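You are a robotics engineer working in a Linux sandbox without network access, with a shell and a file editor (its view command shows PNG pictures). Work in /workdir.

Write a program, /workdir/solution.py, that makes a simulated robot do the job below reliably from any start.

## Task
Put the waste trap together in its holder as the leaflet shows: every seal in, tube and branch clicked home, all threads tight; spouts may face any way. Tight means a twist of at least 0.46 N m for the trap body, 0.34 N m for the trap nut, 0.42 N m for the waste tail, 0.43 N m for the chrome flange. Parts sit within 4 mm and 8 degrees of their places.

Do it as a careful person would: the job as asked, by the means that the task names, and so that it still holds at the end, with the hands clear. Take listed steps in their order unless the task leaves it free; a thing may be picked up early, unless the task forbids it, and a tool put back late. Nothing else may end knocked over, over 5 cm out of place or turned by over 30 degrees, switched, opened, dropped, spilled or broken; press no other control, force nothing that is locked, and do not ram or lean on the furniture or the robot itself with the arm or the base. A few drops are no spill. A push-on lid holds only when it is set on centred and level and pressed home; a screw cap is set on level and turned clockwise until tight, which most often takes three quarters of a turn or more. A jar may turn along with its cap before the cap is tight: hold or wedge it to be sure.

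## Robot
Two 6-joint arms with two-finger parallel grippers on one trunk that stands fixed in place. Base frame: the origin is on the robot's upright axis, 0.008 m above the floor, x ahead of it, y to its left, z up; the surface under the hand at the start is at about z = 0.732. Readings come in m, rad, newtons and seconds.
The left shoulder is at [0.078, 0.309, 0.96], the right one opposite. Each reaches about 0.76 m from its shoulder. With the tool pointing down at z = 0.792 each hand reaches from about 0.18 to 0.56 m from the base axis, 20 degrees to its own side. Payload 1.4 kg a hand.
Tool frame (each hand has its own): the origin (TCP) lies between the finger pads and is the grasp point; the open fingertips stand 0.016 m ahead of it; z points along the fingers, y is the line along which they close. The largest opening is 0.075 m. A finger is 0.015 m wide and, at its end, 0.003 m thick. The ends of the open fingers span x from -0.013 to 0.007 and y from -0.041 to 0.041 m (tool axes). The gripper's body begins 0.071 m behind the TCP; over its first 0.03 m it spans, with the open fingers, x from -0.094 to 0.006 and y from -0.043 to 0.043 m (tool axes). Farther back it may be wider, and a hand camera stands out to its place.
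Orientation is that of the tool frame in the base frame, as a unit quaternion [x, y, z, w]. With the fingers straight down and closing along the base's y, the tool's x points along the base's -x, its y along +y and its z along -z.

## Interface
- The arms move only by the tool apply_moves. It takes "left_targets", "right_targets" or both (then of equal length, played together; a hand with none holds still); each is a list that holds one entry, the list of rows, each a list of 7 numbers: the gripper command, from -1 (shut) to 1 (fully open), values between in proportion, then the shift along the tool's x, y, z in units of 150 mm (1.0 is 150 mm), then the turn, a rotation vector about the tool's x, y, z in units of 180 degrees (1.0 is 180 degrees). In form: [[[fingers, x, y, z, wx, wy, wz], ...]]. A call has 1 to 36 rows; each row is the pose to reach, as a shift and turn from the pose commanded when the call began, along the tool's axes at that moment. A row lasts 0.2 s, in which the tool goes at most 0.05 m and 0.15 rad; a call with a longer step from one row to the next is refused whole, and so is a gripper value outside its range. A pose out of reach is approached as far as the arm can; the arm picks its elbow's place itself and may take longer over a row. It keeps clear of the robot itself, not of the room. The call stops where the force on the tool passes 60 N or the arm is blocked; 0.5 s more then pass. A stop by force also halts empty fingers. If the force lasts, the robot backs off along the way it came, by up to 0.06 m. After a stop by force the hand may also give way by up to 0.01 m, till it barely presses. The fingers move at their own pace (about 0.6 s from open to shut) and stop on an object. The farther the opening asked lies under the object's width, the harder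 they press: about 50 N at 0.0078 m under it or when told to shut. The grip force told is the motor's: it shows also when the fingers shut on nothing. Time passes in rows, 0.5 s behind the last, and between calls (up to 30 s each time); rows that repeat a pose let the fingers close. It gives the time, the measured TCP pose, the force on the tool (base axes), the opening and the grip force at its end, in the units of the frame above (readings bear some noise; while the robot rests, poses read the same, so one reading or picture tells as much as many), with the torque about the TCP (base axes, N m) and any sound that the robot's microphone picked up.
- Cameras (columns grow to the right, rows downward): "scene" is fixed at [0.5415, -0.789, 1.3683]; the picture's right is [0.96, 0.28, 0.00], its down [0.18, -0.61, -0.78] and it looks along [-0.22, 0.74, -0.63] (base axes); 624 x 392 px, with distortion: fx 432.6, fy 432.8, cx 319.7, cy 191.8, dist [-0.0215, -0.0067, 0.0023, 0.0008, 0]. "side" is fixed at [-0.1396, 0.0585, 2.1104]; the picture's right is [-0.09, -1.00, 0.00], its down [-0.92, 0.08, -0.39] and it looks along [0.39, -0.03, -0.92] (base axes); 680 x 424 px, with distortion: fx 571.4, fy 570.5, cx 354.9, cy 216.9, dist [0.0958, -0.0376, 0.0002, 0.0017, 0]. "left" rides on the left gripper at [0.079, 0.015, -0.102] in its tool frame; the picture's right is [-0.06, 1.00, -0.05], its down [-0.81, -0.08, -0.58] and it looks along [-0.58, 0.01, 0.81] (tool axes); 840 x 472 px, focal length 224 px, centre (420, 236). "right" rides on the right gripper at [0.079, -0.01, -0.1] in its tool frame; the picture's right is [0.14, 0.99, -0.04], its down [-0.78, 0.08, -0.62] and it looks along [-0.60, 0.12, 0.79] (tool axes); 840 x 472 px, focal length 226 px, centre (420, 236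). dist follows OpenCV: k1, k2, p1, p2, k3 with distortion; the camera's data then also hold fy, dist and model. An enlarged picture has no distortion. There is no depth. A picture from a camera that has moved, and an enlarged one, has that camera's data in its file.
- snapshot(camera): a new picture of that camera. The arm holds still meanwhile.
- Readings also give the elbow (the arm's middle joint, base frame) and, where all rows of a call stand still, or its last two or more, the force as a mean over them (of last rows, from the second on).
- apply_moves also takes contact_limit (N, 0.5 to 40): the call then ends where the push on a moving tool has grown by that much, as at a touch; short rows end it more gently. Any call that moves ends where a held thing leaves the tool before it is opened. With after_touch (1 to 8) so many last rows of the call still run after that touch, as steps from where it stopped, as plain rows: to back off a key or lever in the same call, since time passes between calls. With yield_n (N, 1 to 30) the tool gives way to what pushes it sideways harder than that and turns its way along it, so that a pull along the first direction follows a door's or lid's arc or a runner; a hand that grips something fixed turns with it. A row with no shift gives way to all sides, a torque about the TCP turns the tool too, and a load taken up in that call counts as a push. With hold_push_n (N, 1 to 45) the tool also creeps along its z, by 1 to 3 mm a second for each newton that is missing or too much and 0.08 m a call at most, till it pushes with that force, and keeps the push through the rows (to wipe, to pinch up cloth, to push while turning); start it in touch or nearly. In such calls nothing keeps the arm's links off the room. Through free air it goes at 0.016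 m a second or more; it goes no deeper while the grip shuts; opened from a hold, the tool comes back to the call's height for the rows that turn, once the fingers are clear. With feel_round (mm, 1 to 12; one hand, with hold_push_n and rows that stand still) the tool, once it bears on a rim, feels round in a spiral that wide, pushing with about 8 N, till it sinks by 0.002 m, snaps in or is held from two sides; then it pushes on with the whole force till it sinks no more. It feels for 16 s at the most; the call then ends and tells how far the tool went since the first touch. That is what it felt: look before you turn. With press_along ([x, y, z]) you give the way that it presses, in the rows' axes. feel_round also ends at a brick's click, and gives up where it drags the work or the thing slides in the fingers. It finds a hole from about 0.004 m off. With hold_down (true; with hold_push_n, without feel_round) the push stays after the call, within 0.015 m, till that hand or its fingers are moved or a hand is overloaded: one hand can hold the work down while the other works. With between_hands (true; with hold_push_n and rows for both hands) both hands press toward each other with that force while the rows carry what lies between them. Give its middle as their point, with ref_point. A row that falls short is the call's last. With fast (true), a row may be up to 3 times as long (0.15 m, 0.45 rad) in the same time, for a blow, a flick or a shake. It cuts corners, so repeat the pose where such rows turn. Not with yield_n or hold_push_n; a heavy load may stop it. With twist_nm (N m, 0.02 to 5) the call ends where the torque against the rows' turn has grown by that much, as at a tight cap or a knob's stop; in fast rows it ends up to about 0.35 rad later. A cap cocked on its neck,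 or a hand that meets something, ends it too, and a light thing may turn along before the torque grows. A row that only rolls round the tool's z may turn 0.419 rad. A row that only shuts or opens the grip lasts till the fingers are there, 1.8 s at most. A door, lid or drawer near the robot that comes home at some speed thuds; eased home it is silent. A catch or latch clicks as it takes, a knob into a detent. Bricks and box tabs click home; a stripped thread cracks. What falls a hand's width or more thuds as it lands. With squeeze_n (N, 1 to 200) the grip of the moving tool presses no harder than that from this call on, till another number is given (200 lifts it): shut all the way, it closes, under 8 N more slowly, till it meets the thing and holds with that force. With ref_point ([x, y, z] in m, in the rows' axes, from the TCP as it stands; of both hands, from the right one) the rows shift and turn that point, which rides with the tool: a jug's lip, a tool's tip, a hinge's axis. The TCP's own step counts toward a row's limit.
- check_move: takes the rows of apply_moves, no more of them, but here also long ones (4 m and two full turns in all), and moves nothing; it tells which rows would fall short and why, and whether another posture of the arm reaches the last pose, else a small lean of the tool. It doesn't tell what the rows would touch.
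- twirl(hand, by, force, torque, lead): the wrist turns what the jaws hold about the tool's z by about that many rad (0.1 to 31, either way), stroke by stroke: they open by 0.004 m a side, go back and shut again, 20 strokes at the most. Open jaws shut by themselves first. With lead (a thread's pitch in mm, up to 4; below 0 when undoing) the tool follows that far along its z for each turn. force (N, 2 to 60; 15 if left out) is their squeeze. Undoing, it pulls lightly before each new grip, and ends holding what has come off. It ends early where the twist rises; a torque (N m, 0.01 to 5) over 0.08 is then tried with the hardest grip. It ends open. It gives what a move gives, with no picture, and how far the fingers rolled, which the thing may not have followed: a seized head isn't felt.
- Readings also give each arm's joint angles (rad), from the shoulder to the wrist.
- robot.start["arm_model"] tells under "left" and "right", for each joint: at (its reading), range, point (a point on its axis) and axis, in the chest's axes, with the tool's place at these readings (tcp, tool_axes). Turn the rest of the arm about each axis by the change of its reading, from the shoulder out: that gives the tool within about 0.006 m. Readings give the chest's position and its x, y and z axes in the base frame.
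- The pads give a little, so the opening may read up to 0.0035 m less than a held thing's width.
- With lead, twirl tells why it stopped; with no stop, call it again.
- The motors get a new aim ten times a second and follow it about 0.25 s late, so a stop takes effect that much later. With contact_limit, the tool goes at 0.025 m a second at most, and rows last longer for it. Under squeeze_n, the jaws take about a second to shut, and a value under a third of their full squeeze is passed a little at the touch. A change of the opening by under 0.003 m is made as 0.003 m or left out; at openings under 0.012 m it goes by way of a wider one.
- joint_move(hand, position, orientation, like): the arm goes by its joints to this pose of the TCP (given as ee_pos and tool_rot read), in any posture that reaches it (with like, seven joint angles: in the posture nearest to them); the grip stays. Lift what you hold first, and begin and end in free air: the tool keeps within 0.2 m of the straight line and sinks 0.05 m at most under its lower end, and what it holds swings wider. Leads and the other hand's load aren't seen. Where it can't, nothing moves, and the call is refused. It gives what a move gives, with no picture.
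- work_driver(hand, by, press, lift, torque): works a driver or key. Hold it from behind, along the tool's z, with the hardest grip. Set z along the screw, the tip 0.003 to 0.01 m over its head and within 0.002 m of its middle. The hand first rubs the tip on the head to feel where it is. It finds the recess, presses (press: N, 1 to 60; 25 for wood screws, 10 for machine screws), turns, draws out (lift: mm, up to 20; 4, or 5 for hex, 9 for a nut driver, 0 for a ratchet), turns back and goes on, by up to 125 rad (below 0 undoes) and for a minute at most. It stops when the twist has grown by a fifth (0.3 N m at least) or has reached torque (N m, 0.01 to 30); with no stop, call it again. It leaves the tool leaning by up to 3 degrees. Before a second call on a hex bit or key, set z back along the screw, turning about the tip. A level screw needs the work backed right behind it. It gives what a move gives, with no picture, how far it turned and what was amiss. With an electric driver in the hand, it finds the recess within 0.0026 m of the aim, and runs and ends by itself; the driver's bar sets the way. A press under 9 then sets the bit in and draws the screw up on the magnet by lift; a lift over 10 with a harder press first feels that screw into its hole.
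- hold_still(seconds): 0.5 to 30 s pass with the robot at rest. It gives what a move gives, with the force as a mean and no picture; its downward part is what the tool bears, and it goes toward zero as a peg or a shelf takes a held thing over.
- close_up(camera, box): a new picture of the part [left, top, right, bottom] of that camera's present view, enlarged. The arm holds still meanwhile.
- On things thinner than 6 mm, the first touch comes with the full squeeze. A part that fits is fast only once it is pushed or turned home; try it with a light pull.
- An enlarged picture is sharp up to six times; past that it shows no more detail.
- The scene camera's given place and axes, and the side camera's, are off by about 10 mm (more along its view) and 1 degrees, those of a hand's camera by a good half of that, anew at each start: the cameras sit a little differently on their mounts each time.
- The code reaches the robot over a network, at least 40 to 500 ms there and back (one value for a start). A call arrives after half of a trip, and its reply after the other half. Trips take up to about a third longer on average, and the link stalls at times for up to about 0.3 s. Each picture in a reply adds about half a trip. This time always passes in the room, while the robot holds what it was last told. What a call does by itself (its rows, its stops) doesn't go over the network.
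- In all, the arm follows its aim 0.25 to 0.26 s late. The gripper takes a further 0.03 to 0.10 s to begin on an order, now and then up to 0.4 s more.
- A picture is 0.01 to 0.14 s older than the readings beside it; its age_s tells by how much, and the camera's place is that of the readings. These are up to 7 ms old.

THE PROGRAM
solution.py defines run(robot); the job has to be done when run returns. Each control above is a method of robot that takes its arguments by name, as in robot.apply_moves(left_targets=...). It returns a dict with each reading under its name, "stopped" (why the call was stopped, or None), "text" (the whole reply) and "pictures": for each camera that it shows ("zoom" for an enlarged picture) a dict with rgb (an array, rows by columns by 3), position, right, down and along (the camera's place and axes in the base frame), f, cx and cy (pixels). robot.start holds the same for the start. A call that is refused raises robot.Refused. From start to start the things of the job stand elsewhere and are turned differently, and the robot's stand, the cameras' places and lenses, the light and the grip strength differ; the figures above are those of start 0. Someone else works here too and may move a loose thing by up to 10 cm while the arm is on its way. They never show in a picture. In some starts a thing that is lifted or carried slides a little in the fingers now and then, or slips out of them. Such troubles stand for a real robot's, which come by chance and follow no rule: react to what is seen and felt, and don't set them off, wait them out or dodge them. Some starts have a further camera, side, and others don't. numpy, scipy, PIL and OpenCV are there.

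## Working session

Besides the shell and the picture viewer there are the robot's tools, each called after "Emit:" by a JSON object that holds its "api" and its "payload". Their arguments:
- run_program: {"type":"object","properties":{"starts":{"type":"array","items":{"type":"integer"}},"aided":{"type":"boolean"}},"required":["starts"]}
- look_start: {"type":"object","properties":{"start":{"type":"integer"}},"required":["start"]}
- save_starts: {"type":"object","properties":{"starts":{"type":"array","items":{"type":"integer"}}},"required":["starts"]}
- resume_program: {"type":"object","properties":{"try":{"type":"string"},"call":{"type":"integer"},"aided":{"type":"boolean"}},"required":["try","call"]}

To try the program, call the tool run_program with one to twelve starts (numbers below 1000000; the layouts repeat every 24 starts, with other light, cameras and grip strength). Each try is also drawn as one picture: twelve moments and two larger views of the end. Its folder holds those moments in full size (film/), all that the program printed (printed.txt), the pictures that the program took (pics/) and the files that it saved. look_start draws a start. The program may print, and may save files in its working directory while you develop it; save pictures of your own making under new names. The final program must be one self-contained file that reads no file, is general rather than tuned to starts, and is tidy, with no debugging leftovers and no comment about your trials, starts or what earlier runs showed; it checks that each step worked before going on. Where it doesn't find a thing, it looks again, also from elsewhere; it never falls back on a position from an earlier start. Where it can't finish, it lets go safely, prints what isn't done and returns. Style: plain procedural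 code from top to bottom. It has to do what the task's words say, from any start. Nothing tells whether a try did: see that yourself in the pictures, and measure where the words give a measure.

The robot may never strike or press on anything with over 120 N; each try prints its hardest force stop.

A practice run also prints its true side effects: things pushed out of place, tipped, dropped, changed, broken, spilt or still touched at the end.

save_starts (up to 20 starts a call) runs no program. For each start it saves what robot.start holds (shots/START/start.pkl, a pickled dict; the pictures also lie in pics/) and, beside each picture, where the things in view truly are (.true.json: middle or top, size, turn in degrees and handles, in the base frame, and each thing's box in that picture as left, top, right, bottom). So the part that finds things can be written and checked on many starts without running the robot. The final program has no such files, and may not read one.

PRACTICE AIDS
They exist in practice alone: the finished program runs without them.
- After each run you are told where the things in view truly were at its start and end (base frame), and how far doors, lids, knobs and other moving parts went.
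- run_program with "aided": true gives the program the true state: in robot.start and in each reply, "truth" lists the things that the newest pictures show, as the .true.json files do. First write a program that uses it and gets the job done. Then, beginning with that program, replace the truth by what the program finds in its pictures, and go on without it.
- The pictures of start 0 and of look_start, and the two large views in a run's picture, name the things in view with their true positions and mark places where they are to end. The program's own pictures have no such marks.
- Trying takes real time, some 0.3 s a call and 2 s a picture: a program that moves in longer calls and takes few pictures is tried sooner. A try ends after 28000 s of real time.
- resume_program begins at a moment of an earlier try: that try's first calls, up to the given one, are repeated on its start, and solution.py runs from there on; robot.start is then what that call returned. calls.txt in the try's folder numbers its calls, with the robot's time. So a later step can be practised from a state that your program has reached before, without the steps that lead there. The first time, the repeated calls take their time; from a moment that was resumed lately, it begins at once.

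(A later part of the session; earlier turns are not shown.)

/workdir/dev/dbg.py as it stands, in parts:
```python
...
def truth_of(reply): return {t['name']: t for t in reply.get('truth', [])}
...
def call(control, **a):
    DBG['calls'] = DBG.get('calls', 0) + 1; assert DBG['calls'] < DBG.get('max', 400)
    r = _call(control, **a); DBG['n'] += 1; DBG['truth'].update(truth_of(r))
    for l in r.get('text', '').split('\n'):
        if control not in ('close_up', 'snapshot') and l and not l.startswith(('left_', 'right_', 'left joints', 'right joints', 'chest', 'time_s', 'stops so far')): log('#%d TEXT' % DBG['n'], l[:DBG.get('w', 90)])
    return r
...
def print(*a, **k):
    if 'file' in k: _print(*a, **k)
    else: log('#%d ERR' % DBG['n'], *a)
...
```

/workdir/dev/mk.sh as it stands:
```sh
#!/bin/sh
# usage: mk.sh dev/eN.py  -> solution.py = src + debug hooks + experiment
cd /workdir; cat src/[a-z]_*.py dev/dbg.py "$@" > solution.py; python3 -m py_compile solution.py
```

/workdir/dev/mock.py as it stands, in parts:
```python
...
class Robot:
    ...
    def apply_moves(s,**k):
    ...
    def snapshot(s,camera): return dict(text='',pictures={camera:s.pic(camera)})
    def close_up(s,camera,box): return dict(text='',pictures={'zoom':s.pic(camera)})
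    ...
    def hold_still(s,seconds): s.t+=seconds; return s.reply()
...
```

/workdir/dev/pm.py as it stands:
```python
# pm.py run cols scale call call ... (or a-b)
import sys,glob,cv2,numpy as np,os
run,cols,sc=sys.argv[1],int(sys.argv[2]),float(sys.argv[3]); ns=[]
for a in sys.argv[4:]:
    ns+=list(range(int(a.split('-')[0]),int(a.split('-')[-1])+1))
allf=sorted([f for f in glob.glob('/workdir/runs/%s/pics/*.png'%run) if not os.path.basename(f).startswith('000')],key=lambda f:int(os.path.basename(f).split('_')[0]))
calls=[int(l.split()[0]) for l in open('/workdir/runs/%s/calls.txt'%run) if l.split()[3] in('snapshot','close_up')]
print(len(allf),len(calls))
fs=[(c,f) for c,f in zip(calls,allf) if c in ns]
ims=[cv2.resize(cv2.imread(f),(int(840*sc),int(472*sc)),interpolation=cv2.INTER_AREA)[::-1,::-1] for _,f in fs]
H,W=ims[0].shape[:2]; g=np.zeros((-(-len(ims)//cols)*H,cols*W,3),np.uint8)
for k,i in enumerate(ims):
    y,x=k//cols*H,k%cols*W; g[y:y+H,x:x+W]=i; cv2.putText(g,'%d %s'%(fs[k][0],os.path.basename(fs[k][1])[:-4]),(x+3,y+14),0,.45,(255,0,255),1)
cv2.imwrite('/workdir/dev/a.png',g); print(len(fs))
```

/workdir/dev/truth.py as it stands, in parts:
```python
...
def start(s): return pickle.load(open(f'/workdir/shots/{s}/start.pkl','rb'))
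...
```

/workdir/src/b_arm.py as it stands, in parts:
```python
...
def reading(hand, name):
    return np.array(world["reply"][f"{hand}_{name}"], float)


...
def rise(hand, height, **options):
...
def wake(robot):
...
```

Emit:
{"api": "run_program", "payload": {"starts": [248,249,250,251,252,253,254,255,256,257,258,259]}}

```text
start 248: the program ran to its end; ended at 1155 s after 611 calls; force stops 0; side effects: none; picture: runs/081_start248/film.png
truly, at the start (base frame, m): black cup seal middle [0.33, 0.051, 0.761], turned -116.0 degrees; red pipe seal middle [0.281, -0.3, 0.762], turned 84.0 degrees; yellow slip ring middle [0.437, 0.141, 0.761], turned 65.0 degrees; blue washer middle [0.359, -0.401, 0.761], turned -93.0 degrees; overflow collar middle [0.536, -0.384, 0.761], turned 143.0 degrees; orange sink seal middle [0.34, 0.151, 0.762], turned -76.0 degrees; basin stopper middle [0.5, 0.05, 0.765], turned 13.0 degrees; trap body middle [0.416, -0.261, 0.784], turned 135.0 degrees; dip tube middle [0.525, 0.269, 0.767], turned 99.0 degrees; trap nut middle [0.323, -0.04, 0.763], turned 95.0 degrees; hose branch middle [0.31, -0.132, 0.779], turned 135.0 degrees; waste tail middle [0.434, 0.226, 0.772], turned -84.0 degrees; chrome flange middle [0.227, -0.363, 0.765], turned 175.0 degrees; green work board middle [0.399, -0.083, 0.754], turned -98.0 degrees; trap cup middle [0.441, -0.088, 0.777], turned -98.0 degrees; leaflet middle [0.691, -0.12, 0.873], turned -96.0 degrees
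truly, at the end (base frame, m): black cup seal middle [0.442, -0.088, 0.789], turned -164.0 degrees; red pipe seal middle [0.442, -0.088, 0.859], turned 34.0 degrees; yellow slip ring middle [0.441, -0.089, 0.863], turned -22.0 degrees; blue washer middle [0.441, -0.089, 0.925], turned -67.0 degrees; overflow collar middle [0.432, -0.086, 0.955], turned 171.0 degrees; orange sink seal middle [0.442, -0.088, 0.968], turned -128.0 degrees; basin stopper middle [0.442, -0.088, 0.984], turned 13.0 degrees; trap body middle [0.453, -0.09, 0.824], turned -11.0 degrees; dip tube middle [0.442, -0.088, 0.864], turned 38.0 degrees; trap nut middle [0.442, -0.088, 0.857], turned -114.0 degrees; hose branch middle [0.434, -0.08, 0.911], turned 134.0 degrees; waste tail middle [0.442, -0.088, 0.948], turned 51.0 degrees; chrome flange middle [0.442, -0.088, 0.965], turned 71.0 degrees; numbered head middle [0.593, 0.479, 0.85], turned -98.0 degrees; tamper guard middle [0.593, 0.479, 0.848], turned -98.0 degrees
Mishap: the blue washer slipped out of the fingers.
Mishap: the grasp missed the blue washer.
Mishap: the grasp missed the blue washer.
Mishap: the grasp missed the blue washer.
Mishap: the grasp missed the blue washer.
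Mishap: the chrome flange slipped out of the fingers.
The trap is put together.

start 249: the program ran to its end; ended at 1217 s after 646 calls; force stops 0; side effects: none; picture: runs/081_start249/film.png
truly, at the start (base frame, m): black cup seal middle [0.469, 0.132, 0.765], turned -101.0 degrees; red pipe seal middle [0.584, 0.217, 0.766], turned 57.0 degrees; yellow slip ring middle [0.418, -0.218, 0.765], turned 54.0 degrees; blue washer middle [0.488, 0.235, 0.765], turned -108.0 degrees; overflow collar middle [0.593, -0.331, 0.765], turned 87.0 degrees; orange sink seal middle [0.49, -0.322, 0.766], turned -113.0 degrees; basin stopper middle [0.751, 0.238, 0.769], turned -111.0 degrees; trap body middle [0.467, -0.11, 0.788], turned 2.0 degrees; dip tube middle [0.471, 0.039, 0.771], turned 162.0 degrees; trap nut middle [0.347, -0.281, 0.767], turned -1.0 degrees; hose branch middle [0.396, 0.024, 0.783], turned -142.0 degrees; waste tail middle [0.572, 0.294, 0.776], turned 167.0 degrees; chrome flange middle [0.638, 0.105, 0.769], turned 46.0 degrees; green work board middle [0.538, -0.005, 0.758], turned -99.0 degrees; trap cup middle [0.58, -0.012, 0.781], turned -99.0 degrees
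truly, at the end (base frame, m): black cup seal middle [0.58, -0.011, 0.793], turned -176.0 degrees; red pipe seal middle [0.579, -0.011, 0.863], turned -17.0 degrees; yellow slip ring middle [0.579, -0.011, 0.868], turned -14.0 degrees; blue washer middle [0.579, -0.012, 0.93], turned 172.0 degrees; overflow collar middle [0.57, -0.011, 0.96], turned -175.0 degrees; orange sink seal middle [0.579, -0.011, 0.973], turned 4.0 degrees; basin stopper middle [0.579, -0.012, 0.989], turned -132.0 degrees; trap body middle [0.568, -0.011, 0.828], turned 178.0 degrees; dip tube middle [0.579, -0.011, 0.869], turned 167.0 degrees; trap nut middle [0.579, -0.011, 0.862], turned -115.0 degrees; hose branch middle [0.569, -0.016, 0.916], turned -159.0 degrees; waste tail middle [0.579, -0.011, 0.953], turned -53.0 degrees; chrome flange middle [0.579, -0.011, 0.97], turned -140.0 degrees
Mishap: the grasp missed the red pipe seal.
Mishap: the waste tail is not where it was.
The trap is put together.

start 250: the program ran to its end; ended at 1138 s after 630 calls; force stops 0; side effects: none; picture: runs/081_start250/film.png
truly, at the start (base frame, m): black cup seal middle [0.439, 0.206, 0.77], turned 98.0 degrees; red pipe seal middle [0.419, -0.15, 0.77], turned -100.0 degrees; yellow slip ring middle [0.533, 0.302, 0.77], turned 89.0 degrees; blue washer middle [0.435, 0.306, 0.77], turned -77.0 degrees; overflow collar middle [0.628, -0.22, 0.77], turned -71.0 degrees; orange sink seal middle [0.507, -0.243, 0.771], turned -73.0 degrees; basin stopper middle [0.474, 0.143, 0.774], turned 71.0 degrees; trap body middle [0.56, -0.091, 0.792], turned 24.0 degrees; dip tube middle [0.563, 0.207, 0.776], turned -176.0 degrees; trap nut middle [0.384, 0.067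, 0.772], turned 125.0 degrees; hose branch middle [0.591, 0.422, 0.788], turned 145.0 degrees; waste tail middle [0.487, 0.438, 0.781], turned -47.0 degrees; chrome flange middle [0.353, -0.279, 0.774], turned 154.0 degrees
truly, at the end (base frame, m): black cup seal middle [0.559, 0.075, 0.798], turned 134.0 degrees; red pipe seal middle [0.559, 0.075, 0.868], turned -44.0 degrees; yellow slip ring middle [0.56, 0.074, 0.872], turned -46.0 degrees; blue washer middle [0.56, 0.074, 0.934], turned -164.0 degrees; overflow collar middle [0.569, 0.073, 0.964], turned -7.0 degrees; orange sink seal middle [0.559, 0.075, 0.977], turned 22.0 degrees; basin stopper middle [0.559, 0.075, 0.993], turned 65.0 degrees; trap body middle [0.549, 0.071, 0.832], turned -161.0 degrees; dip tube middle [0.559, 0.075, 0.873], turned 23.0 degrees; trap nut middle [0.559, 0.075, 0.866], turned -51.0 degrees; hose branch middle [0.555, 0.085, 0.92], turned 114.0 degrees; waste tail middle [0.559, 0.075, 0.957], turned 75.0 degrees; chrome flange middle [0.559, 0.075, 0.974], turned 13.0 degrees
The trap is put together.

start 251: the program ran to its end; ended at 1858 s after 826 calls; force stops 0; side effects: st collar on the floor; picture: runs/081_start251/film.png
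truly, at the start (base frame, m): black cup seal middle [0.427, 0.185, 0.759], turned 82.0 degrees; red pipe seal middle [0.483, -0.167, 0.759], turned -57.0 degrees; yellow slip ring middle [0.503, 0.295, 0.759], turned -81.0 degrees; blue washer middle [0.408, 0.277, 0.759], turned -76.0 degrees; overflow collar middle [0.713, -0.212, 0.759], turned 174.0 degrees; orange sink seal middle [0.594, -0.242, 0.76], turned -82.0 degrees; basin stopper middle [0.492, 0.108, 0.762], turned -135.0 degrees; trap body middle [0.45, -0.01, 0.781], turned -29.0 degrees; dip tube middle [0.558, 0.416, 0.765], turned -141.0 degrees; trap nut middle [0.554, -0.119, 0.761], turned -151.0 degrees; hose branch middle [0.363, 0.411, 0.777], turned 12.0 degrees; waste tail middle [0.649, 0.177, 0.77], turned 77.0 degrees; chrome flange middle [0.476, -0.26, 0.763], turned 6.0 degrees; green work board middle [0.532, 0.072, 0.751], turned -81.0 degrees; trap cup middle [0.574, 0.079, 0.775], turned -81.0 degrees
truly, at the end (base frame, m): black cup seal middle [0.574, 0.079, 0.787], turned 108.0 degrees; red pipe seal middle [0.573, 0.079, 0.856], turned -18.0 degrees; yellow slip ring middle [0.574, 0.079, 0.861], turned -50.0 degrees; blue washer middle [0.574, 0.079, 0.923], turned -55.0 degrees; overflow collar middle [-0.245, -0.378, 0.008], turned 1.0 degrees; orange sink seal middle [0.594, -0.242, 0.76], turned -82.0 degrees; basin stopper middle [0.492, 0.108, 0.762], turned -135.0 degrees; trap body middle [0.564, 0.085, 0.821], turned 146.0 degrees; dip tube middle [0.574, 0.079, 0.862], turned 81.0 degrees; trap nut middle [0.574, 0.079, 0.855], turned 46.0 degrees; hose branch middle [0.581, 0.07, 0.909], turned -48.0 degrees; waste tail middle [0.574, 0.079, 0.946],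 turned -126.0 degrees; chrome flange middle [0.476, -0.261, 0.763], turned 6.0 degrees; numbered head middle [0.554, 0.665, 0.847], turned -81.0 degrees; tamper guard middle [0.554, 0.665, 0.846], turned -81.0 degrees
Mishap: the dip tube is not where it was.
Mishap: the overflow collar is not where it was.
Mishap: the overflow collar is not where it was.
Mishap: the overflow collar is nowhere to be seen.
Mishap: the overflow collar is nowhere to be seen.
Mishap: the overflow collar is nowhere to be seen.
Mishap: the overflow collar is nowhere to be seen.
Mishap: the overflow collar is nowhere to be seen.
Stopped: the overflow collar could not be fitted. Not done: overflow collar, orange sink seal, chrome flange, basin stopper.

start 252: the program ran to its end; ended at 1098 s after 555 calls; force stops 0; side effects: none; picture: runs/081_start252/film.png
truly, at the start (base frame, m): black cup seal middle [0.364, 0.243, 0.764], turned 78.0 degrees; red pipe seal middle [0.441, -0.101, 0.764], turned -78.0 degrees; yellow slip ring middle [0.44, 0.365, 0.764], turned 92.0 degrees; blue washer middle [0.553, -0.172, 0.764], turned 115.0 degrees; overflow collar middle [0.665, -0.139, 0.764], turned -71.0 degrees; orange sink seal middle [0.345, 0.343, 0.765], turned -78.0 degrees; basin stopper middle [0.57, 0.346, 0.767], turned 160.0 degrees; trap body middle [0.371, 0.114, 0.786], turned -32.0 degrees; dip tube middle [0.474, 0.499, 0.77], turned -133.0 degrees; trap nut middle [0.454, 0.016, 0.766], turned -29.0 degrees; hose branch middle [0.29, 0.388, 0.782], turned -153.0 degrees; waste tail middle [0.254, 0.481, 0.775], turned -117.0 degrees; chrome flange middle [0.419, -0.204, 0.768], turned 46.0 degrees; green work board middle [0.478, 0.142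, 0.756], turned -78.0 degrees; trap cup middle [0.519, 0.151, 0.78], turned -78.0 degrees
truly, at the end (base frame, m): black cup seal middle [0.52, 0.151, 0.792], turned 112.0 degrees; red pipe seal middle [0.519, 0.151, 0.861], turned -42.0 degrees; yellow slip ring middle [0.52, 0.151, 0.866], turned 132.0 degrees; blue washer middle [0.52, 0.151, 0.928], turned 86.0 degrees; overflow collar middle [0.529, 0.149, 0.958], turned -11.0 degrees; orange sink seal middle [0.52, 0.151, 0.971], turned -38.0 degrees; basin stopper middle [0.52, 0.151, 0.985], turned 126.0 degrees; trap body middle [0.51, 0.156, 0.826], turned 151.0 degrees; dip tube middle [0.52, 0.151, 0.867], turned 87.0 degrees; trap nut middle [0.52, 0.151, 0.86], turned 165.0 degrees; hose branch middle [0.512, 0.16, 0.914], turned 128.0 degrees; waste tail middle [0.52, 0.151, 0.951], turned -68.0 degrees; chrome flange middle [0.52, 0.151, 0.968], turned -109.0 degrees; numbered head middle [0.469, 0.736, 0.852], turned -78.0 degrees; tamper guard middle [0.469, 0.736, 0.851], turned -78.0 degrees; scrap tray middle [0.465, 0.63, 0.754], turned -93.0 degrees
Mishap: the blue washer cannot be gripped as planned.
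Mishap: the grasp missed the blue washer.
Mishap: the basin stopper is not where it was.
The trap is put together.

start 253: the program ran to its end; ended at 1200 s after 622 calls; force stops 0; side effects: none; picture: runs/081_start253/film.png
truly, at the start (base frame, m): black cup seal middle [0.422, 0.085, 0.753], turned 103.0 degrees; red pipe seal middle [0.512, 0.192, 0.753], turned -93.0 degrees; yellow slip ring middle [0.445, -0.272, 0.753], turned 103.0 degrees; blue washer middle [0.546, -0.355, 0.753], turned 79.0 degrees; overflow collar middle [0.653, -0.339, 0.753], turned -20.0 degrees; orange sink seal middle [0.413, 0.183, 0.754], turned -92.0 degrees; basin stopper middle [0.551, 0.235, 0.756], turned 169.0 degrees; trap body middle [0.398, -0.023, 0.775], turned 122.0 degrees; dip tube middle [0.667, 0.091, 0.759], turned 179.0 degrees; trap nut middle [0.469, -0.168, 0.755], turned -145.0 degrees; hose branch middle [0.544, 0.071, 0.771], turned -95.0 degrees; waste tail middle [0.481, 0.307, 0.764], turned 2.0 degrees; chrome flange middle [0.483, -0.334, 0.757], turned 123.0 degrees; numbered head middle [0.596, 0.554, 0.841], turned -86.0 degrees; tamper guard middle [0.596, 0.554, 0.84], turned -86.0 degrees; corroded capsule middle [0.547, 0.592, 0.748], turned -50.0 degrees
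truly, at the end (base frame, m): black cup seal middle [0.56, -0.032, 0.781], turned 60.0 degrees; red pipe seal middle [0.561, -0.031, 0.85], turned -37.0 degrees; yellow slip ring middle [0.56, -0.032, 0.855], turned 172.0 degrees; blue washer middle [0.56, -0.032, 0.917], turned 149.0 degrees; overflow collar middle [0.566, -0.025, 0.947], turned 46.0 degrees; orange sink seal middle [0.56, -0.032, 0.96], turned -159.0 degrees; basin stopper middle [0.56, -0.031, 0.975], turned 138.0 degrees; trap body middle [0.555, -0.042, 0.815], turned -119.0 degrees; dip tube middle [0.56, -0.032, 0.856], turned -171.0 degrees; trap nut middle [0.56, -0.032, 0.849], turned 37.0 degrees; hose branch middle [0.557, -0.043, 0.903], turned -105.0 degrees; waste tail middle [0.56, -0.032, 0.94], turned 133.0 degrees; chrome flange middle [0.56, -0.032, 0.957], turned -25.0 degrees; numbered head middle [0.596, 0.554, 0.841], turned -86.0 degrees; tamper guard middle [0.596, 0.554, 0.84], turned -86.0 degrees; corroded capsule middle [0.547, 0.592, 0.748], turned -50.0 degrees
The trap is put together.

start 254: the program ran to its end; ended at 1133 s after 627 calls; force stops 0; side effects: none; picture: runs/081_start254/film.png
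truly, at the start (base frame, m): black cup seal middle [0.408, 0.018, 0.771], turned -113.0 degrees; red pipe seal middle [0.324, -0.329, 0.771], turned -137.0 degrees; yellow slip ring middle [0.531, 0.092, 0.771], turned -90.0 degrees; blue washer middle [0.389, -0.436, 0.771], turned -85.0 degrees; overflow collar middle [0.477, -0.434, 0.771], turned -153.0 degrees; orange sink seal middle [0.433, 0.114, 0.772], turned -122.0 degrees; basin stopper middle [0.664, 0.132, 0.774], turned -99.0 degrees; trap body middle [0.458, -0.24, 0.793], turned -9.0 degrees; dip tube middle [0.486, -0.011, 0.777], turned -171.0 degrees; trap nut middle [0.301, -0.172, 0.773], turned -83.0 degrees; hose branch middle [0.584, -0.006, 0.789], turned -69.0 degrees; waste tail middle [0.445, 0.205, 0.782], turned -13.0 degrees; chrome flange middle [0.269, -0.388, 0.775], turned 154.0 degrees; trap cup middle [0.507, -0.135, 0.787], turned -104.0 degrees; green work board middle [0.466, -0.125, 0.763], turned -104.0 degrees; leaflet middle [0.734, -0.258, 0.882], turned -102.0 degrees
truly, at the end (base frame, m): black cup seal middle [0.507, -0.135, 0.799], turned -164.0 degrees; red pipe seal middle [0.507, -0.135, 0.868], turned 178.0 degrees; yellow slip ring middle [0.508, -0.135, 0.873], turned -120.0 degrees; blue washer middle [0.506, -0.135, 0.935], turned 13.0 degrees; overflow collar middle [0.499, -0.141, 0.965], turned -145.0 degrees; orange sink seal middle [0.507, -0.135, 0.978], turned -168.0 degrees; basin stopper middle [0.507, -0.135, 0.993], turned -145.0 degrees; trap body middle [0.496, -0.135, 0.833], turned 176.0 degrees; dip tube middle [0.507, -0.135, 0.874], turned -121.0 degrees; trap nut middle [0.507, -0.135, 0.867], turned 62.0 degrees; hose branch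 middle [0.51, -0.147, 0.921], turned -75.0 degrees; waste tail middle [0.507, -0.135, 0.958], turned 122.0 degrees; chrome flange middle [0.507, -0.135, 0.975], turned 62.0 degrees
Mishap: the yellow slip ring would not start on the dip tube.
The trap is put together.

start 255: the program ran to its end; ended at 1271 s after 597 calls; force stops 0; side effects: none; picture: runs/081_start255/film.png
truly, at the start (base frame, m): black cup seal middle [0.382, 0.16, 0.753], turned 64.0 degrees; red pipe seal middle [0.357, -0.193, 0.753], turned -77.0 degrees; yellow slip ring middle [0.483, 0.253, 0.753], turned -115.0 degrees; blue washer middle [0.448, -0.29, 0.753], turned -101.0 degrees; overflow collar middle [0.564, -0.247, 0.753], turned 73.0 degrees; orange sink seal middle [0.394, 0.259, 0.754], turned -101.0 degrees; basin stopper middle [0.613, 0.323, 0.757], turned -100.0 degrees; trap body middle [0.46, -0.151, 0.775], turned 29.0 degrees; dip tube middle [0.634, 0.256, 0.759], turned 135.0 degrees; trap nut middle [0.409, -0.08, 0.755], turned 114.0 degrees; hose branch middle [0.36, 0.386, 0.771], turned 147.0 degrees; waste tail middle [0.54, 0.338, 0.764], turned -21.0 degrees; chrome flange middle [0.323, -0.019, 0.757], turned -91.0 degrees; green work board middle [0.462, 0.029, 0.745], turned -94.0 degrees; trap cup middle [0.504, 0.026, 0.769], turned -94.0 degrees; numbered head middle [0.617, 0.602, 0.841], turned -94.0 degrees
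truly, at the end (base frame, m): black cup seal middle [0.505, 0.026, 0.781], turned 106.0 degrees; red pipe seal middle [0.504, 0.026, 0.851], turned -32.0 degrees; yellow slip ring middle [0.505, 0.027, 0.855], turned -63.0 degrees; blue washer middle [0.505, 0.026, 0.917], turned 4.0 degrees; overflow collar middle [0.508, 0.036, 0.947], turned 69.0 degrees; orange sink seal middle [0.505, 0.026, 0.96], turned -58.0 degrees; basin stopper middle [0.504, 0.026, 0.975], turned -134.0 degrees; trap body middle [0.496, 0.019, 0.815], turned -144.0 degrees; dip tube middle [0.505, 0.026, 0.856], turned 141.0 degrees; trap nut middle [0.505, 0.026, 0.849], turned -46.0 degrees; hose branch middle [0.5, 0.037, 0.903], turned 112.0 degrees; waste tail middle [0.505, 0.026, 0.94], turned 112.0 degrees; chrome flange middle [0.505, 0.026, 0.957], turned 95.0 degrees; numbered head middle [0.617, 0.602, 0.841], turned -94.0 degrees; tamper guard middle [0.617, 0.602, 0.84], turned -94.0 degrees
Mishap: the basin stopper does not sit in its place.
The trap is put together.

start 256: the program ran to its end; ended at 1508 s after 622 calls; force stops 0; side effects: none; picture: runs/081_start256/film.png
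truly, at the start (base frame, m): black cup seal middle [0.325, 0.179, 0.76], turned 108.0 degrees; red pipe seal middle [0.331, -0.174, 0.761], turned -89.0 degrees; yellow slip ring middle [0.423, 0.283, 0.76], turned -67.0 degrees; blue washer middle [0.427, -0.262, 0.76], turned -89.0 degrees; overflow collar middle [0.548, -0.031, 0.76], turned -170.0 degrees; orange sink seal middle [0.326, 0.283, 0.761], turned 68.0 degrees; basin stopper middle [0.335, 0.116, 0.764], turned -57.0 degrees; trap body middle [0.439, -0.121, 0.783], turned -24.0 degrees; dip tube middle [0.349, 0.049, 0.766], turned -127.0 degrees; trap nut middle [0.316, -0.042, 0.762], turned 92.0 degrees; hose branch middle [0.398, 0.408, 0.778], turned -47.0 degrees; waste tail middle [0.326, 0.409, 0.771], turned 94.0 degrees; chrome flange middle [0.263, -0.273, 0.764], turned -171.0 degrees; green work board middle [0.416, 0.057, 0.753], turned -89.0 degrees; trap cup middle [0.458, 0.058, 0.776], turned -89.0 degrees
truly, at the end (base frame, m): black cup seal middle [0.458, 0.058, 0.788], turned 142.0 degrees; yellow slip ring middle [0.459, 0.057, 0.862], turned -93.0 degrees; blue washer middle [0.459, 0.058, 0.924], turned 11.0 degrees; overflow collar middle [0.449, 0.056, 0.954], turned -174.0 degrees; orange sink seal middle [0.458, 0.058, 0.967], turned 108.0 degrees; basin stopper middle [0.459, 0.058, 0.982], turned -44.0 degrees; trap body middle [0.452, 0.067, 0.823], turned 126.0 degrees; dip tube middle [0.458, 0.058, 0.863], turned 34.0 degrees; trap nut middle [0.458, 0.058, 0.856], turned -166.0 degrees; hose branch middle [0.46, 0.046, 0.91], turned -81.0 degrees; waste tail middle [0.458, 0.058, 0.947], turned -175.0 degrees; chrome flange middle [0.458, 0.058, 0.964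], turned 47.0 degrees; numbered head middle [0.526, 0.641, 0.848], turned -89.0 degrees; tamper guard middle [0.526, 0.641, 0.847], turned -89.0 degrees
Mishap: the trap nut does not get tight.
The trap is put together.

start 257: the program ran to its end; ended at 1175 s after 621 calls; force stops 0; side effects: none; picture: runs/081_start257/film.png
truly, at the start (base frame, m): black cup seal middle [0.427, 0.116, 0.757], turned -104.0 degrees; red pipe seal middle [0.547, 0.188, 0.757], turned 79.0 degrees; yellow slip ring middle [0.341, -0.228, 0.757], turned -82.0 degrees; blue washer middle [0.41, -0.339, 0.757], turned -104.0 degrees; overflow collar middle [0.484, -0.344, 0.757], turned 33.0 degrees; orange sink seal middle [0.452, 0.213, 0.758], turned -104.0 degrees; basin stopper middle [0.648, 0.076, 0.761], turned -136.0 degrees; trap body middle [0.448, -0.239, 0.779], turned -77.0 degrees; dip tube middle [0.517, 0.104, 0.763], turned -104.0 degrees; trap nut middle [0.364, -0.136, 0.759], turned 15.0 degrees; hose branch middle [0.386, -0.018, 0.775], turned 112.0 degrees; waste tail middle [0.671, 0.287, 0.768], turned -89.0 degrees; chrome flange middle [0.257, -0.336, 0.761], turned 41.0 degrees; green work board middle [0.481, -0.027, 0.749], turned -104.0 degrees; trap cup middle [0.523, -0.038, 0.773], turned -104.0 degrees
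truly, at the end (base frame, m): black cup seal middle [0.522, -0.038, 0.785], turned -149.0 degrees; red pipe seal middle [0.522, -0.038, 0.855], turned -20.0 degrees; yellow slip ring middle [0.522, -0.037, 0.859], turned -145.0 degrees; blue washer middle [0.523, -0.038, 0.921], turned -126.0 degrees; overflow collar middle [0.53, -0.031, 0.951], turned 43.0 degrees; orange sink seal middle [0.522, -0.037, 0.964], turned -149.0 degrees; basin stopper middle [0.522, -0.037, 0.98], turned -152.0 degrees; trap body middle [0.515, -0.029, 0.819], turned 133.0 degrees; dip tube middle [0.522, -0.037, 0.86], turned -67.0 degrees; trap nut middle [0.522, -0.037, 0.853], turned -174.0 degrees; hose branch middle [0.523, -0.026, 0.907], turned 87.0 degrees; waste tail middle [0.522, -0.037, 0.944], turned 45.0 degrees; chrome flange middle [0.522, -0.037, 0.961], turned -25.0 degrees
Mishap: the grasp missed the red pipe seal.
The trap is put together.

start 258: the program ran to its end; ended at 1130 s after 560 calls; force stops 0; side effects: none; picture: runs/081_start258/film.png
truly, at the start (base frame, m): black cup seal middle [0.331, 0.068, 0.759], turned 76.0 degrees; red pipe seal middle [0.308, -0.283, 0.759], turned -102.0 degrees; yellow slip ring middle [0.439, 0.163, 0.759], turned -89.0 degrees; blue washer middle [0.397, -0.384, 0.759], turned -86.0 degrees; overflow collar middle [0.54, -0.263, 0.759], turned 31.0 degrees; orange sink seal middle [0.345, 0.169, 0.76], turned -104.0 degrees; basin stopper middle [0.554, 0.059, 0.763], turned -63.0 degrees; trap body middle [0.43, -0.167, 0.781], turned -8.0 degrees; dip tube middle [0.513, 0.264, 0.765], turned -127.0 degrees; trap nut middle [0.238, -0.382, 0.761], turned 109.0 degrees; hose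 branch middle [0.333, -0.094, 0.777], turned 153.0 degrees; waste tail middle [0.505, 0.158, 0.77], turned 79.0 degrees; chrome flange middle [0.367, -0.269, 0.763], turned -67.0 degrees; numbered head middle [0.571, 0.51, 0.847], turned -94.0 degrees; tamper guard middle [0.571, 0.51, 0.846], turned -94.0 degrees; scrap tray middle [0.531, 0.415, 0.749], turned -88.0 degrees
truly, at the end (base frame, m): black cup seal middle [0.455, -0.065, 0.787], turned 29.0 degrees; red pipe seal middle [0.455, -0.065, 0.857], turned -147.0 degrees; yellow slip ring middle [0.454, -0.064, 0.861], turned 68.0 degrees; blue washer middle [0.456, -0.064, 0.923], turned 17.0 degrees; overflow collar middle [0.462, -0.059, 0.953], turned 39.0 degrees; orange sink seal middle [0.455, -0.065, 0.966], turned -151.0 degrees; basin stopper middle [0.455, -0.065, 0.981], turned -45.0 degrees; trap body middle [0.444, -0.064, 0.821], turned 177.0 degrees; dip tube middle [0.455, -0.065, 0.862], turned 38.0 degrees; trap nut middle [0.455, -0.065, 0.855], turned -81.0 degrees; hose branch middle [0.444, -0.061, 0.909], turned 162.0 degrees; waste tail middle [0.455, -0.065, 0.946], turned -139.0 degrees; chrome flange middle [0.455, -0.065, 0.963], turned 130.0 degrees; numbered head middle [0.571, 0.51, 0.847], turned -94.0 degrees; tamper guard middle [0.571, 0.51, 0.846], turned -94.0 degrees; scrap tray middle [0.531, 0.415, 0.749], turned -88.0 degrees
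The trap is put together.

start 259: the program ran to its end; ended at 1330 s after 657 calls; force stops 0; side effects: none; picture: runs/081_start259/film.png
truly, at the start (base frame, m): black cup seal middle [0.447, 0.125, 0.762], turned 68.0 degrees; red pipe seal middle [0.557, 0.205, 0.762], turned 84.0 degrees; yellow slip ring middle [0.363, -0.22, 0.762], turned -89.0 degrees; blue washer middle [0.466, 0.225, 0.762], turned 82.0 degrees; overflow collar middle [0.543, -0.317, 0.762], turned -128.0 degrees; orange sink seal middle [0.436, -0.327, 0.763], turned -83.0 degrees; basin stopper middle [0.698, 0.159, 0.766], turned -123.0 degrees; trap body middle [0.505, -0.173, 0.784], turned -63.0 degrees; dip tube middle [0.449, 0.036, 0.768], turned -168.0 degrees; trap nut middle [0.362, -0.044, 0.764], turned -93.0 degrees; hose branch middle [0.676, 0.284, 0.78], turned -23.0 degrees; waste tail middle [0.567, 0.141, 0.773], turned -76.0 degrees; chrome flange middle [0.308, -0.303, 0.766], turned 22.0 degrees; green work board middle [0.502, -0.015, 0.754], turned -103.0 degrees; trap cup middle [0.543, -0.024, 0.778], turned -103.0 degrees
truly, at the end (base frame, m): black cup seal middle [0.543, -0.024, 0.79], turned 26.0 degrees; red pipe seal middle [0.543, -0.024, 0.86], turned -31.0 degrees; yellow slip ring middle [0.543, -0.025, 0.864], turned -158.0 degrees; blue washer middle [0.543, -0.023, 0.926], turned 3.0 degrees; overflow collar middle [0.538, -0.032, 0.956], turned -135.0 degrees; orange sink seal middle [0.543, -0.024, 0.969], turned 27.0 degrees; basin stopper middle [0.543, -0.024, 0.985], turned -158.0 degrees; trap body middle [0.535, -0.017, 0.824], turned 140.0 degrees; dip tube middle [0.543, -0.024, 0.865], turned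 -88.0 degrees; trap nut middle [0.543, -0.024, 0.858], turned 71.0 degrees; hose branch middle [0.55, -0.034, 0.912], turned -56.0 degrees; waste tail middle [0.543, -0.024, 0.949], turned 75.0 degrees; chrome flange middle [0.543, -0.024, 0.966], turned -87.0 degrees
The trap is put together.
```

View /workdir/runs/081_start251/film.png

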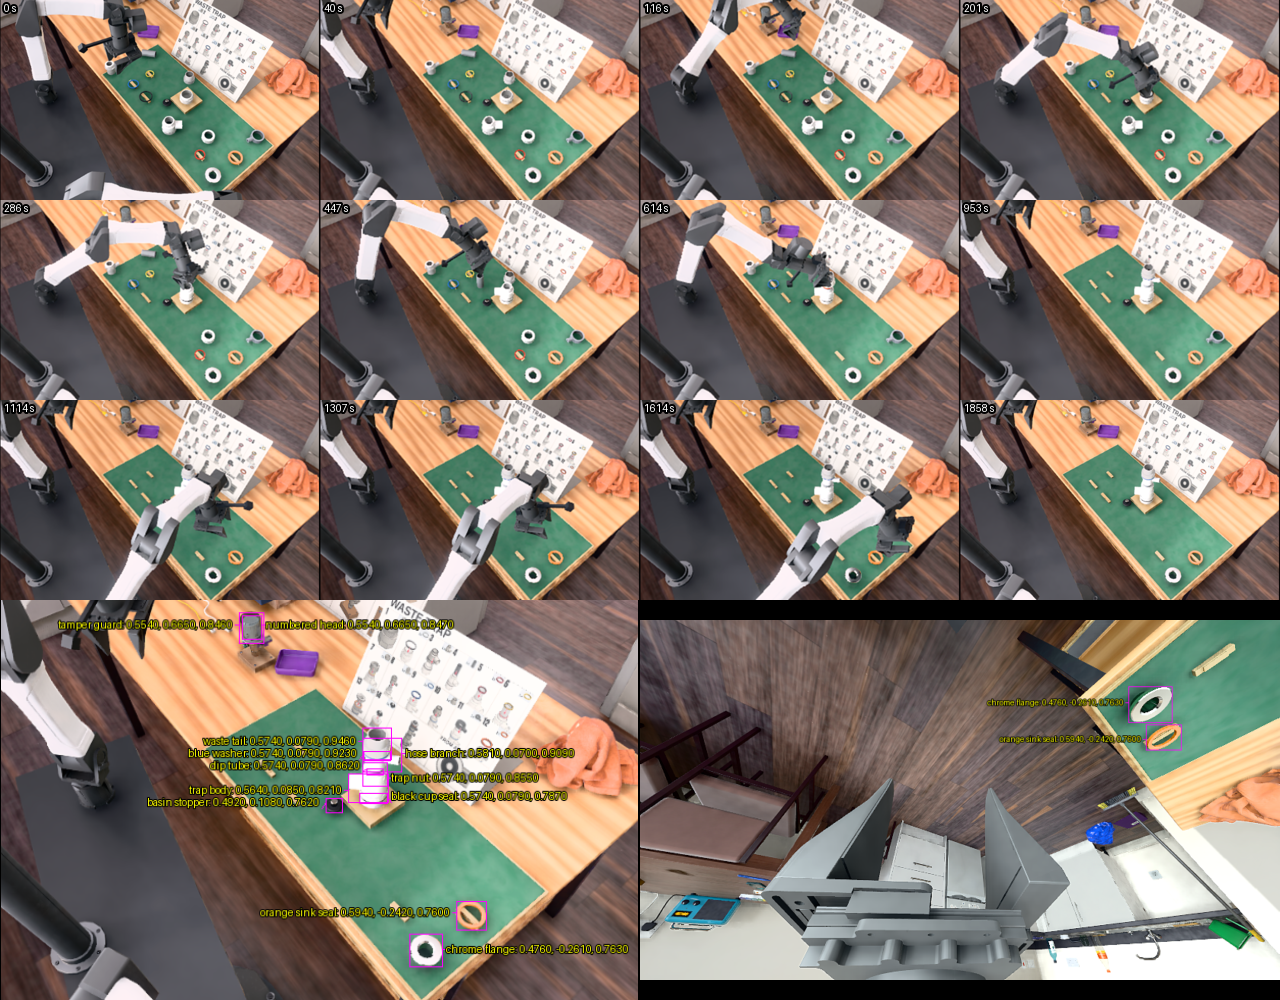

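```bash
cd /workdir
python3 dev/pm.py 081_start256 7 0.28 200-420; cp dev/a.png dev/b.png; python3 dev/pm.py 081_start251 7 0.28 440-560;  awk '$1>440 && $1<560{printf "%s:%s:%s ", $1,$2,substr($4,1,3)}' runs/081_start251/calls.txt
```

```text
128 128
34
268 268
27
441:828.4:clo 442:831.3:app 443:835.1:app 444:836.2:app 445:837.4:app 446:838.6:app 447:839.7:app 448:840.9:app 449:845.2:app 450:849.4:app 451:850.6:app 452:852.0:app 453:856.2:app 454:859.9:app 455:861.0:app 456:865.2:app 457:869.0:app 458:870.1:app 459:874.3:app 460:878.4:app 461:879.6:app 462:883.5:app 463:887.3:app 464:888.4:app 465:892.6:app 466:896.5:app 467:897.6:app 468:898.7:app 469:902.9:app 470:906.6:app 471:907.7:app 472:908.9:app 473:915.0:app 474:918.8:app 475:919.9:app 476:921.1:app 477:926.6:app 478:930.4:app 479:931.5:app 480:935.9:app 481:938.0:app 482:939.7:app 483:940.8:app 484:942.0:app 485:943.1:app 486:944.2:app 487:945.4:app 488:947.4:app 489:948.7:joi 490:952.7:app 491:953.6:joi 492:958.2:app 493:958.4:clo 494:960.5:app 495:962.1:app 496:963.7:app 497:963.9:clo 498:966.9:app 499:967.1:clo 500:969.0:app 501:970.4:app 502:971.7:app 503:973.1:app 504:974.4:app 505:975.3:app 506:977.5:app 507:982.0:app 508:986.4:app 509:986.5:clo 510:992.1:app 511:992.3:sna 512:998.4:app 513:998.6:sna 514:1003.7:app 515:1003.9:sna 516:1010.8:app 517:1016.7:app 518:1016.9:sna 519:1022.4:app 520:1022.6:sna 521:1026.3:app 522:1026.6:sna 523:1033.4:app 524:1033.6:sna 525:1038.5:app 526:1038.7:sna 527:1041.8:app 528:1042.0:sna 529:1048.2:app 530:1051.6:app 531:1051.8:sna 532:1057.3:app 533:1057.5:sna 534:1061.8:app 535:1062.0:sna 536:1066.5:app 537:1071.2:app 538:1071.5:sna 539:1076.3:app 540:1076.6:sna 541:1080.9:app 542:1081.1:sna 543:1086.4:app 544:1089.9:app 545:1090.3:sna 546:1097.0:app 547:1097.2:sna 548:1102.7:app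 549:1102.9:sna 550:1108.5:app 551:1114.4:app 552:1114.6:sna 553:1120.7:app 554:1121.0:sna 555:1124.0:app 556:1124.2:sna 557:1129.5:app 558:1132.4:app 559:1132.6:sna 
```

View /workdir/dev/b.png

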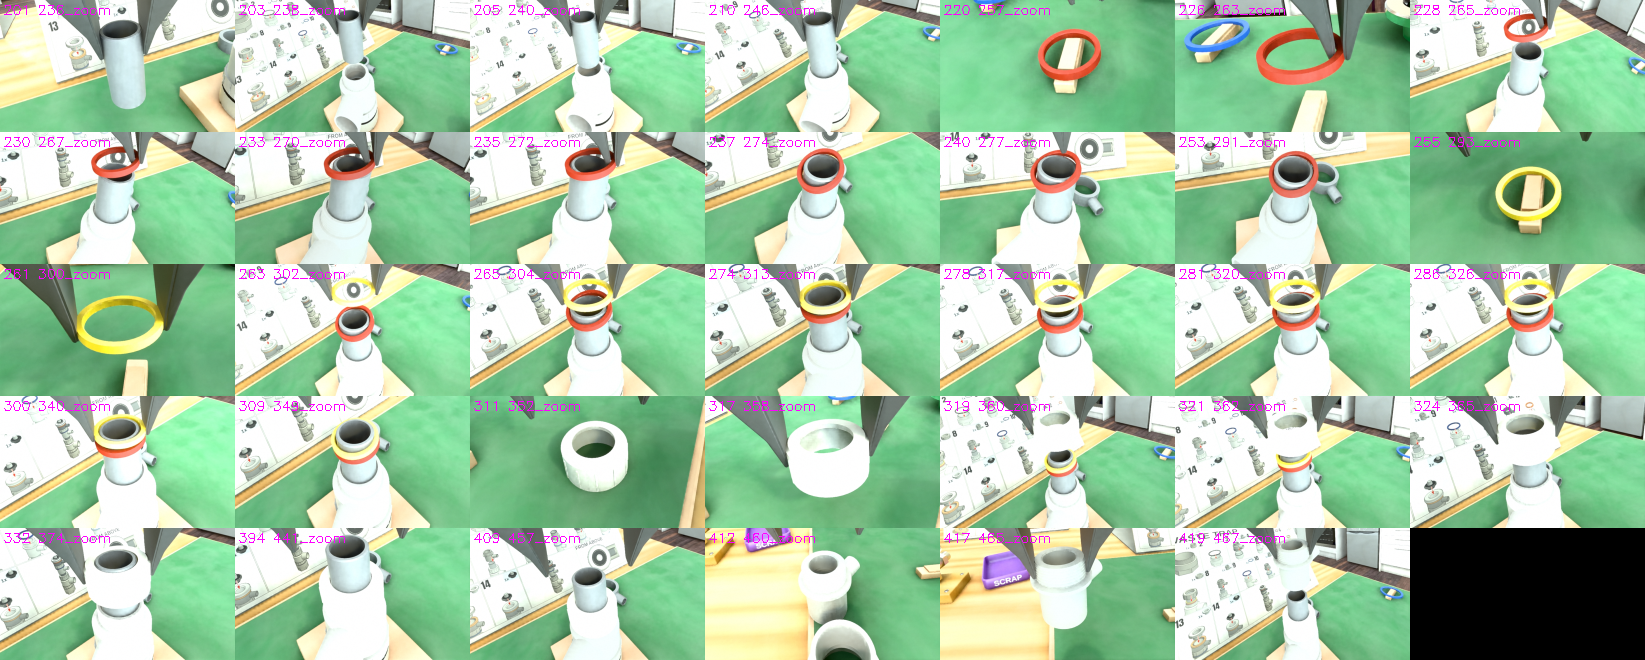

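View /workdir/dev/a.png

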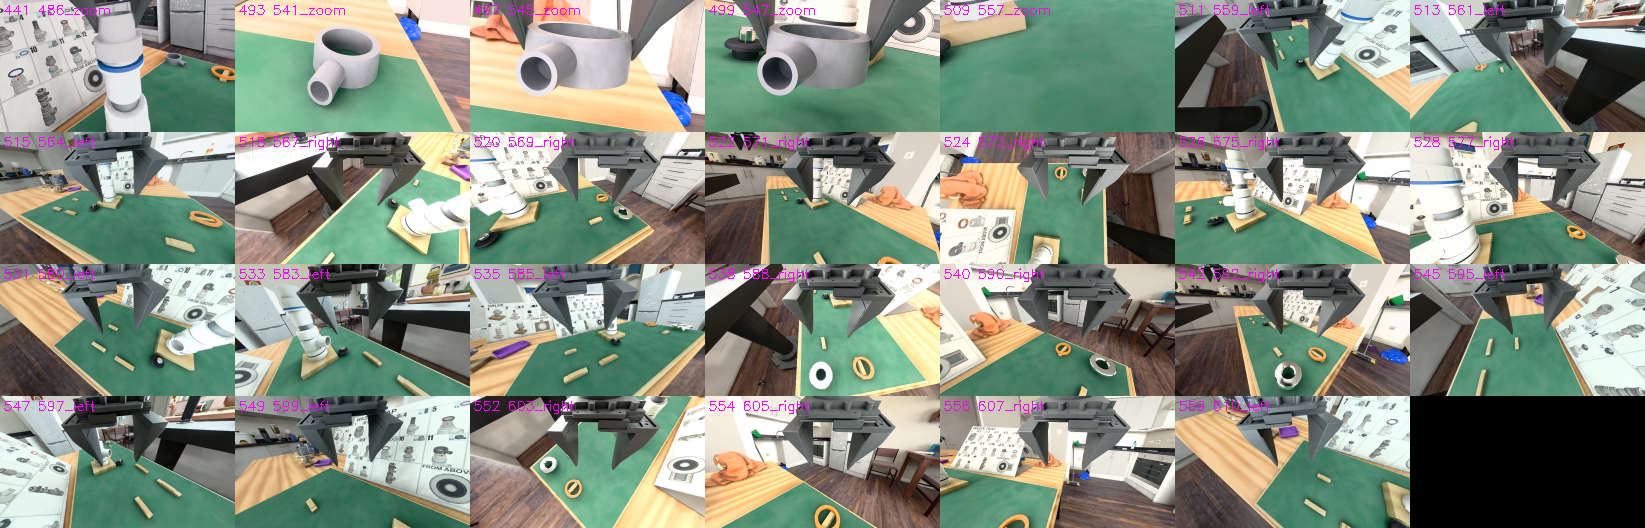

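```bash
cd /workdir && cat > dev/e30.py <<'E'
def run(robot):
    wake(robot)
    def tell(tag):
        r = robot.snapshot(camera="right"); r2 = robot.snapshot(camera="scene")
        for rr in (r, r2):
            t = truth_of(rr).get("overflow collar")
            print(tag, t and (t.get("centre"), t.get("tilt")), end=" | ")
        print(reading("right", "ee_pos"), reading("right", "finger_gap"), reading("right", "gripper_force"))
    print(robot.start["text"][:300])
    tell("after release")
    call("hold_still", seconds=1.0)
    tell("1 s on")
    rise("right", 0.05)
    tell("risen")
E
grep -n "def truth_of" -A6 dev/dbg.py; sh dev/mk.sh dev/e30.py
```

```text
9:def truth_of(reply): return {t['name']: t for t in reply.get('truth', [])}
10-def r1(v, k=1, d=1): return np.round(np.asarray(v) * k, d).tolist()
11-def rep(hand, tag=''):
12-    r = world['reply']; q = read_joints(hand); p = true_pose(hand)[0]
13-    if 'trap cup' in world.get('parts', {}): p = p - world['parts']['trap cup']['foot']
14-    log('#%d' % DBG['n'], tag, hand[0], 'p', r1(p, 1e3), 'a-q', r1(world[hand]['aim'] - q, 1 / DEG), 'F', r[hand + '_ft_force'], 'Tz', r[hand + '_ft_torque'][2], 'g', r1(r[hand + '_finger_gap'], 1e3), r[hand + '_gripper_force'], r.get('sound') or r.get('sounds') or '', (r['stopped'] or '')[:90])
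15-def slim(): return {k: v for k, v in world.items() if k not in ('robot', 'reply', 'filled', 'within')}
```

Emit:
{"api": "resume_program", "payload": {"try": "081_start251", "call": 506, "aided": true}}

```text
start 251: the program crashed; ended at 978 s after 0 calls; force stops 0; side effects: st collar is still touched; picture: runs/082_start251/film.png
truly, at the start (base frame, m): black cup seal middle [0.427, 0.185, 0.759], turned 82.0 degrees; red pipe seal middle [0.483, -0.167, 0.759], turned -57.0 degrees; yellow slip ring middle [0.503, 0.295, 0.759], turned -81.0 degrees; blue washer middle [0.408, 0.277, 0.759], turned -76.0 degrees; overflow collar middle [0.713, -0.212, 0.759], turned 174.0 degrees; orange sink seal middle [0.594, -0.242, 0.76], turned -82.0 degrees; basin stopper middle [0.492, 0.108, 0.762], turned -135.0 degrees; trap body middle [0.45, -0.01, 0.781], turned -29.0 degrees; dip tube middle [0.558, 0.416, 0.765], turned -141.0 degrees; trap nut middle [0.554, -0.119, 0.761], turned -151.0 degrees; hose branch middle [0.363, 0.411, 0.777], turned 12.0 degrees; waste tail middle [0.649, 0.177, 0.77], turned 77.0 degrees; chrome flange middle [0.476, -0.26, 0.763], turned 6.0 degrees; green work board middle [0.532, 0.072, 0.751], turned -81.0 degrees; trap cup middle [0.574, 0.079, 0.775], turned -81.0 degrees
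truly, at the end (base frame, m): black cup seal middle [0.574, 0.079, 0.787], turned 108.0 degrees; red pipe seal middle [0.573, 0.079, 0.856], turned -18.0 degrees; yellow slip ring middle [0.574, 0.079, 0.861], turned -50.0 degrees; blue washer middle [0.574, 0.079, 0.923], turned -55.0 degrees; overflow collar middle [0.447, -0.017, 0.804], turned -161.0 degrees; orange sink seal middle [0.594, -0.242, 0.76], turned -82.0 degrees; basin stopper middle [0.492, 0.108, 0.762], turned -135.0 degrees; trap body middle [0.564, 0.085, 0.821], turned 146.0 degrees; dip tube middle [0.574, 0.079, 0.862], turned 81.0 degrees; trap nut middle [0.574, 0.079, 0.855], turned 46.0 degrees; hose branch middle [0.581, 0.07, 0.909], turned -48.0 degrees; waste tail middle [0.574, 0.079, 0.946], turned -126.0 degrees; chrome flange middle [0.476, -0.261, 0.763], turned 6.0 degrees; green work board middle [0.532, 0.072, 0.751], turned -81.0 degrees; trap cup middle [0.574, 0.079, 0.775], turned -83.0 degrees; leaflet middle [0.805, 0.194, 0.87], turned -77.0 degrees
Traceback (most recent call last):
  File "solution.py", line 2460, in run
    wake(robot)
    ~~~~^^^^^^^
  File "solution.py", line 311, in wake
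    model, picture = robot.start["arm_model"][hand], robot.start["pictures"][hand]
                                                     ~~~~~~~~~~~~~~~~~~~~~~~^^^^^^
KeyError: 'left'
```

```bash
cd /workdir && cp dev/solution_080.py solution.py && grep -c DBG solution.py; ls runs | tail -2; ls runs/082*/pics
```

```text
0
081_start259
082_start251
ls: cannot access 'runs/082*/pics': No such file or directory
```

```bash
cd /workdir && cat > solution.py <<'E'
def run(robot):
    print(robot.start["text"][:900])
    robot.snapshot(camera="right")
    robot.close_up(camera="right", box=[270, 130, 570, 300])
    r = robot.hold_still(seconds=1.0); print(r["right_finger_gap"], r["right_gripper_force"])
    r = robot.apply_moves(right_targets=[[[1, 0, 0, 0, 0, 0, 0]] * 3]); print(r["right_finger_gap"], r["right_gripper_force"], r["text"][-200:])
    robot.snapshot(camera="right")
E
```

```text
(no output)
```

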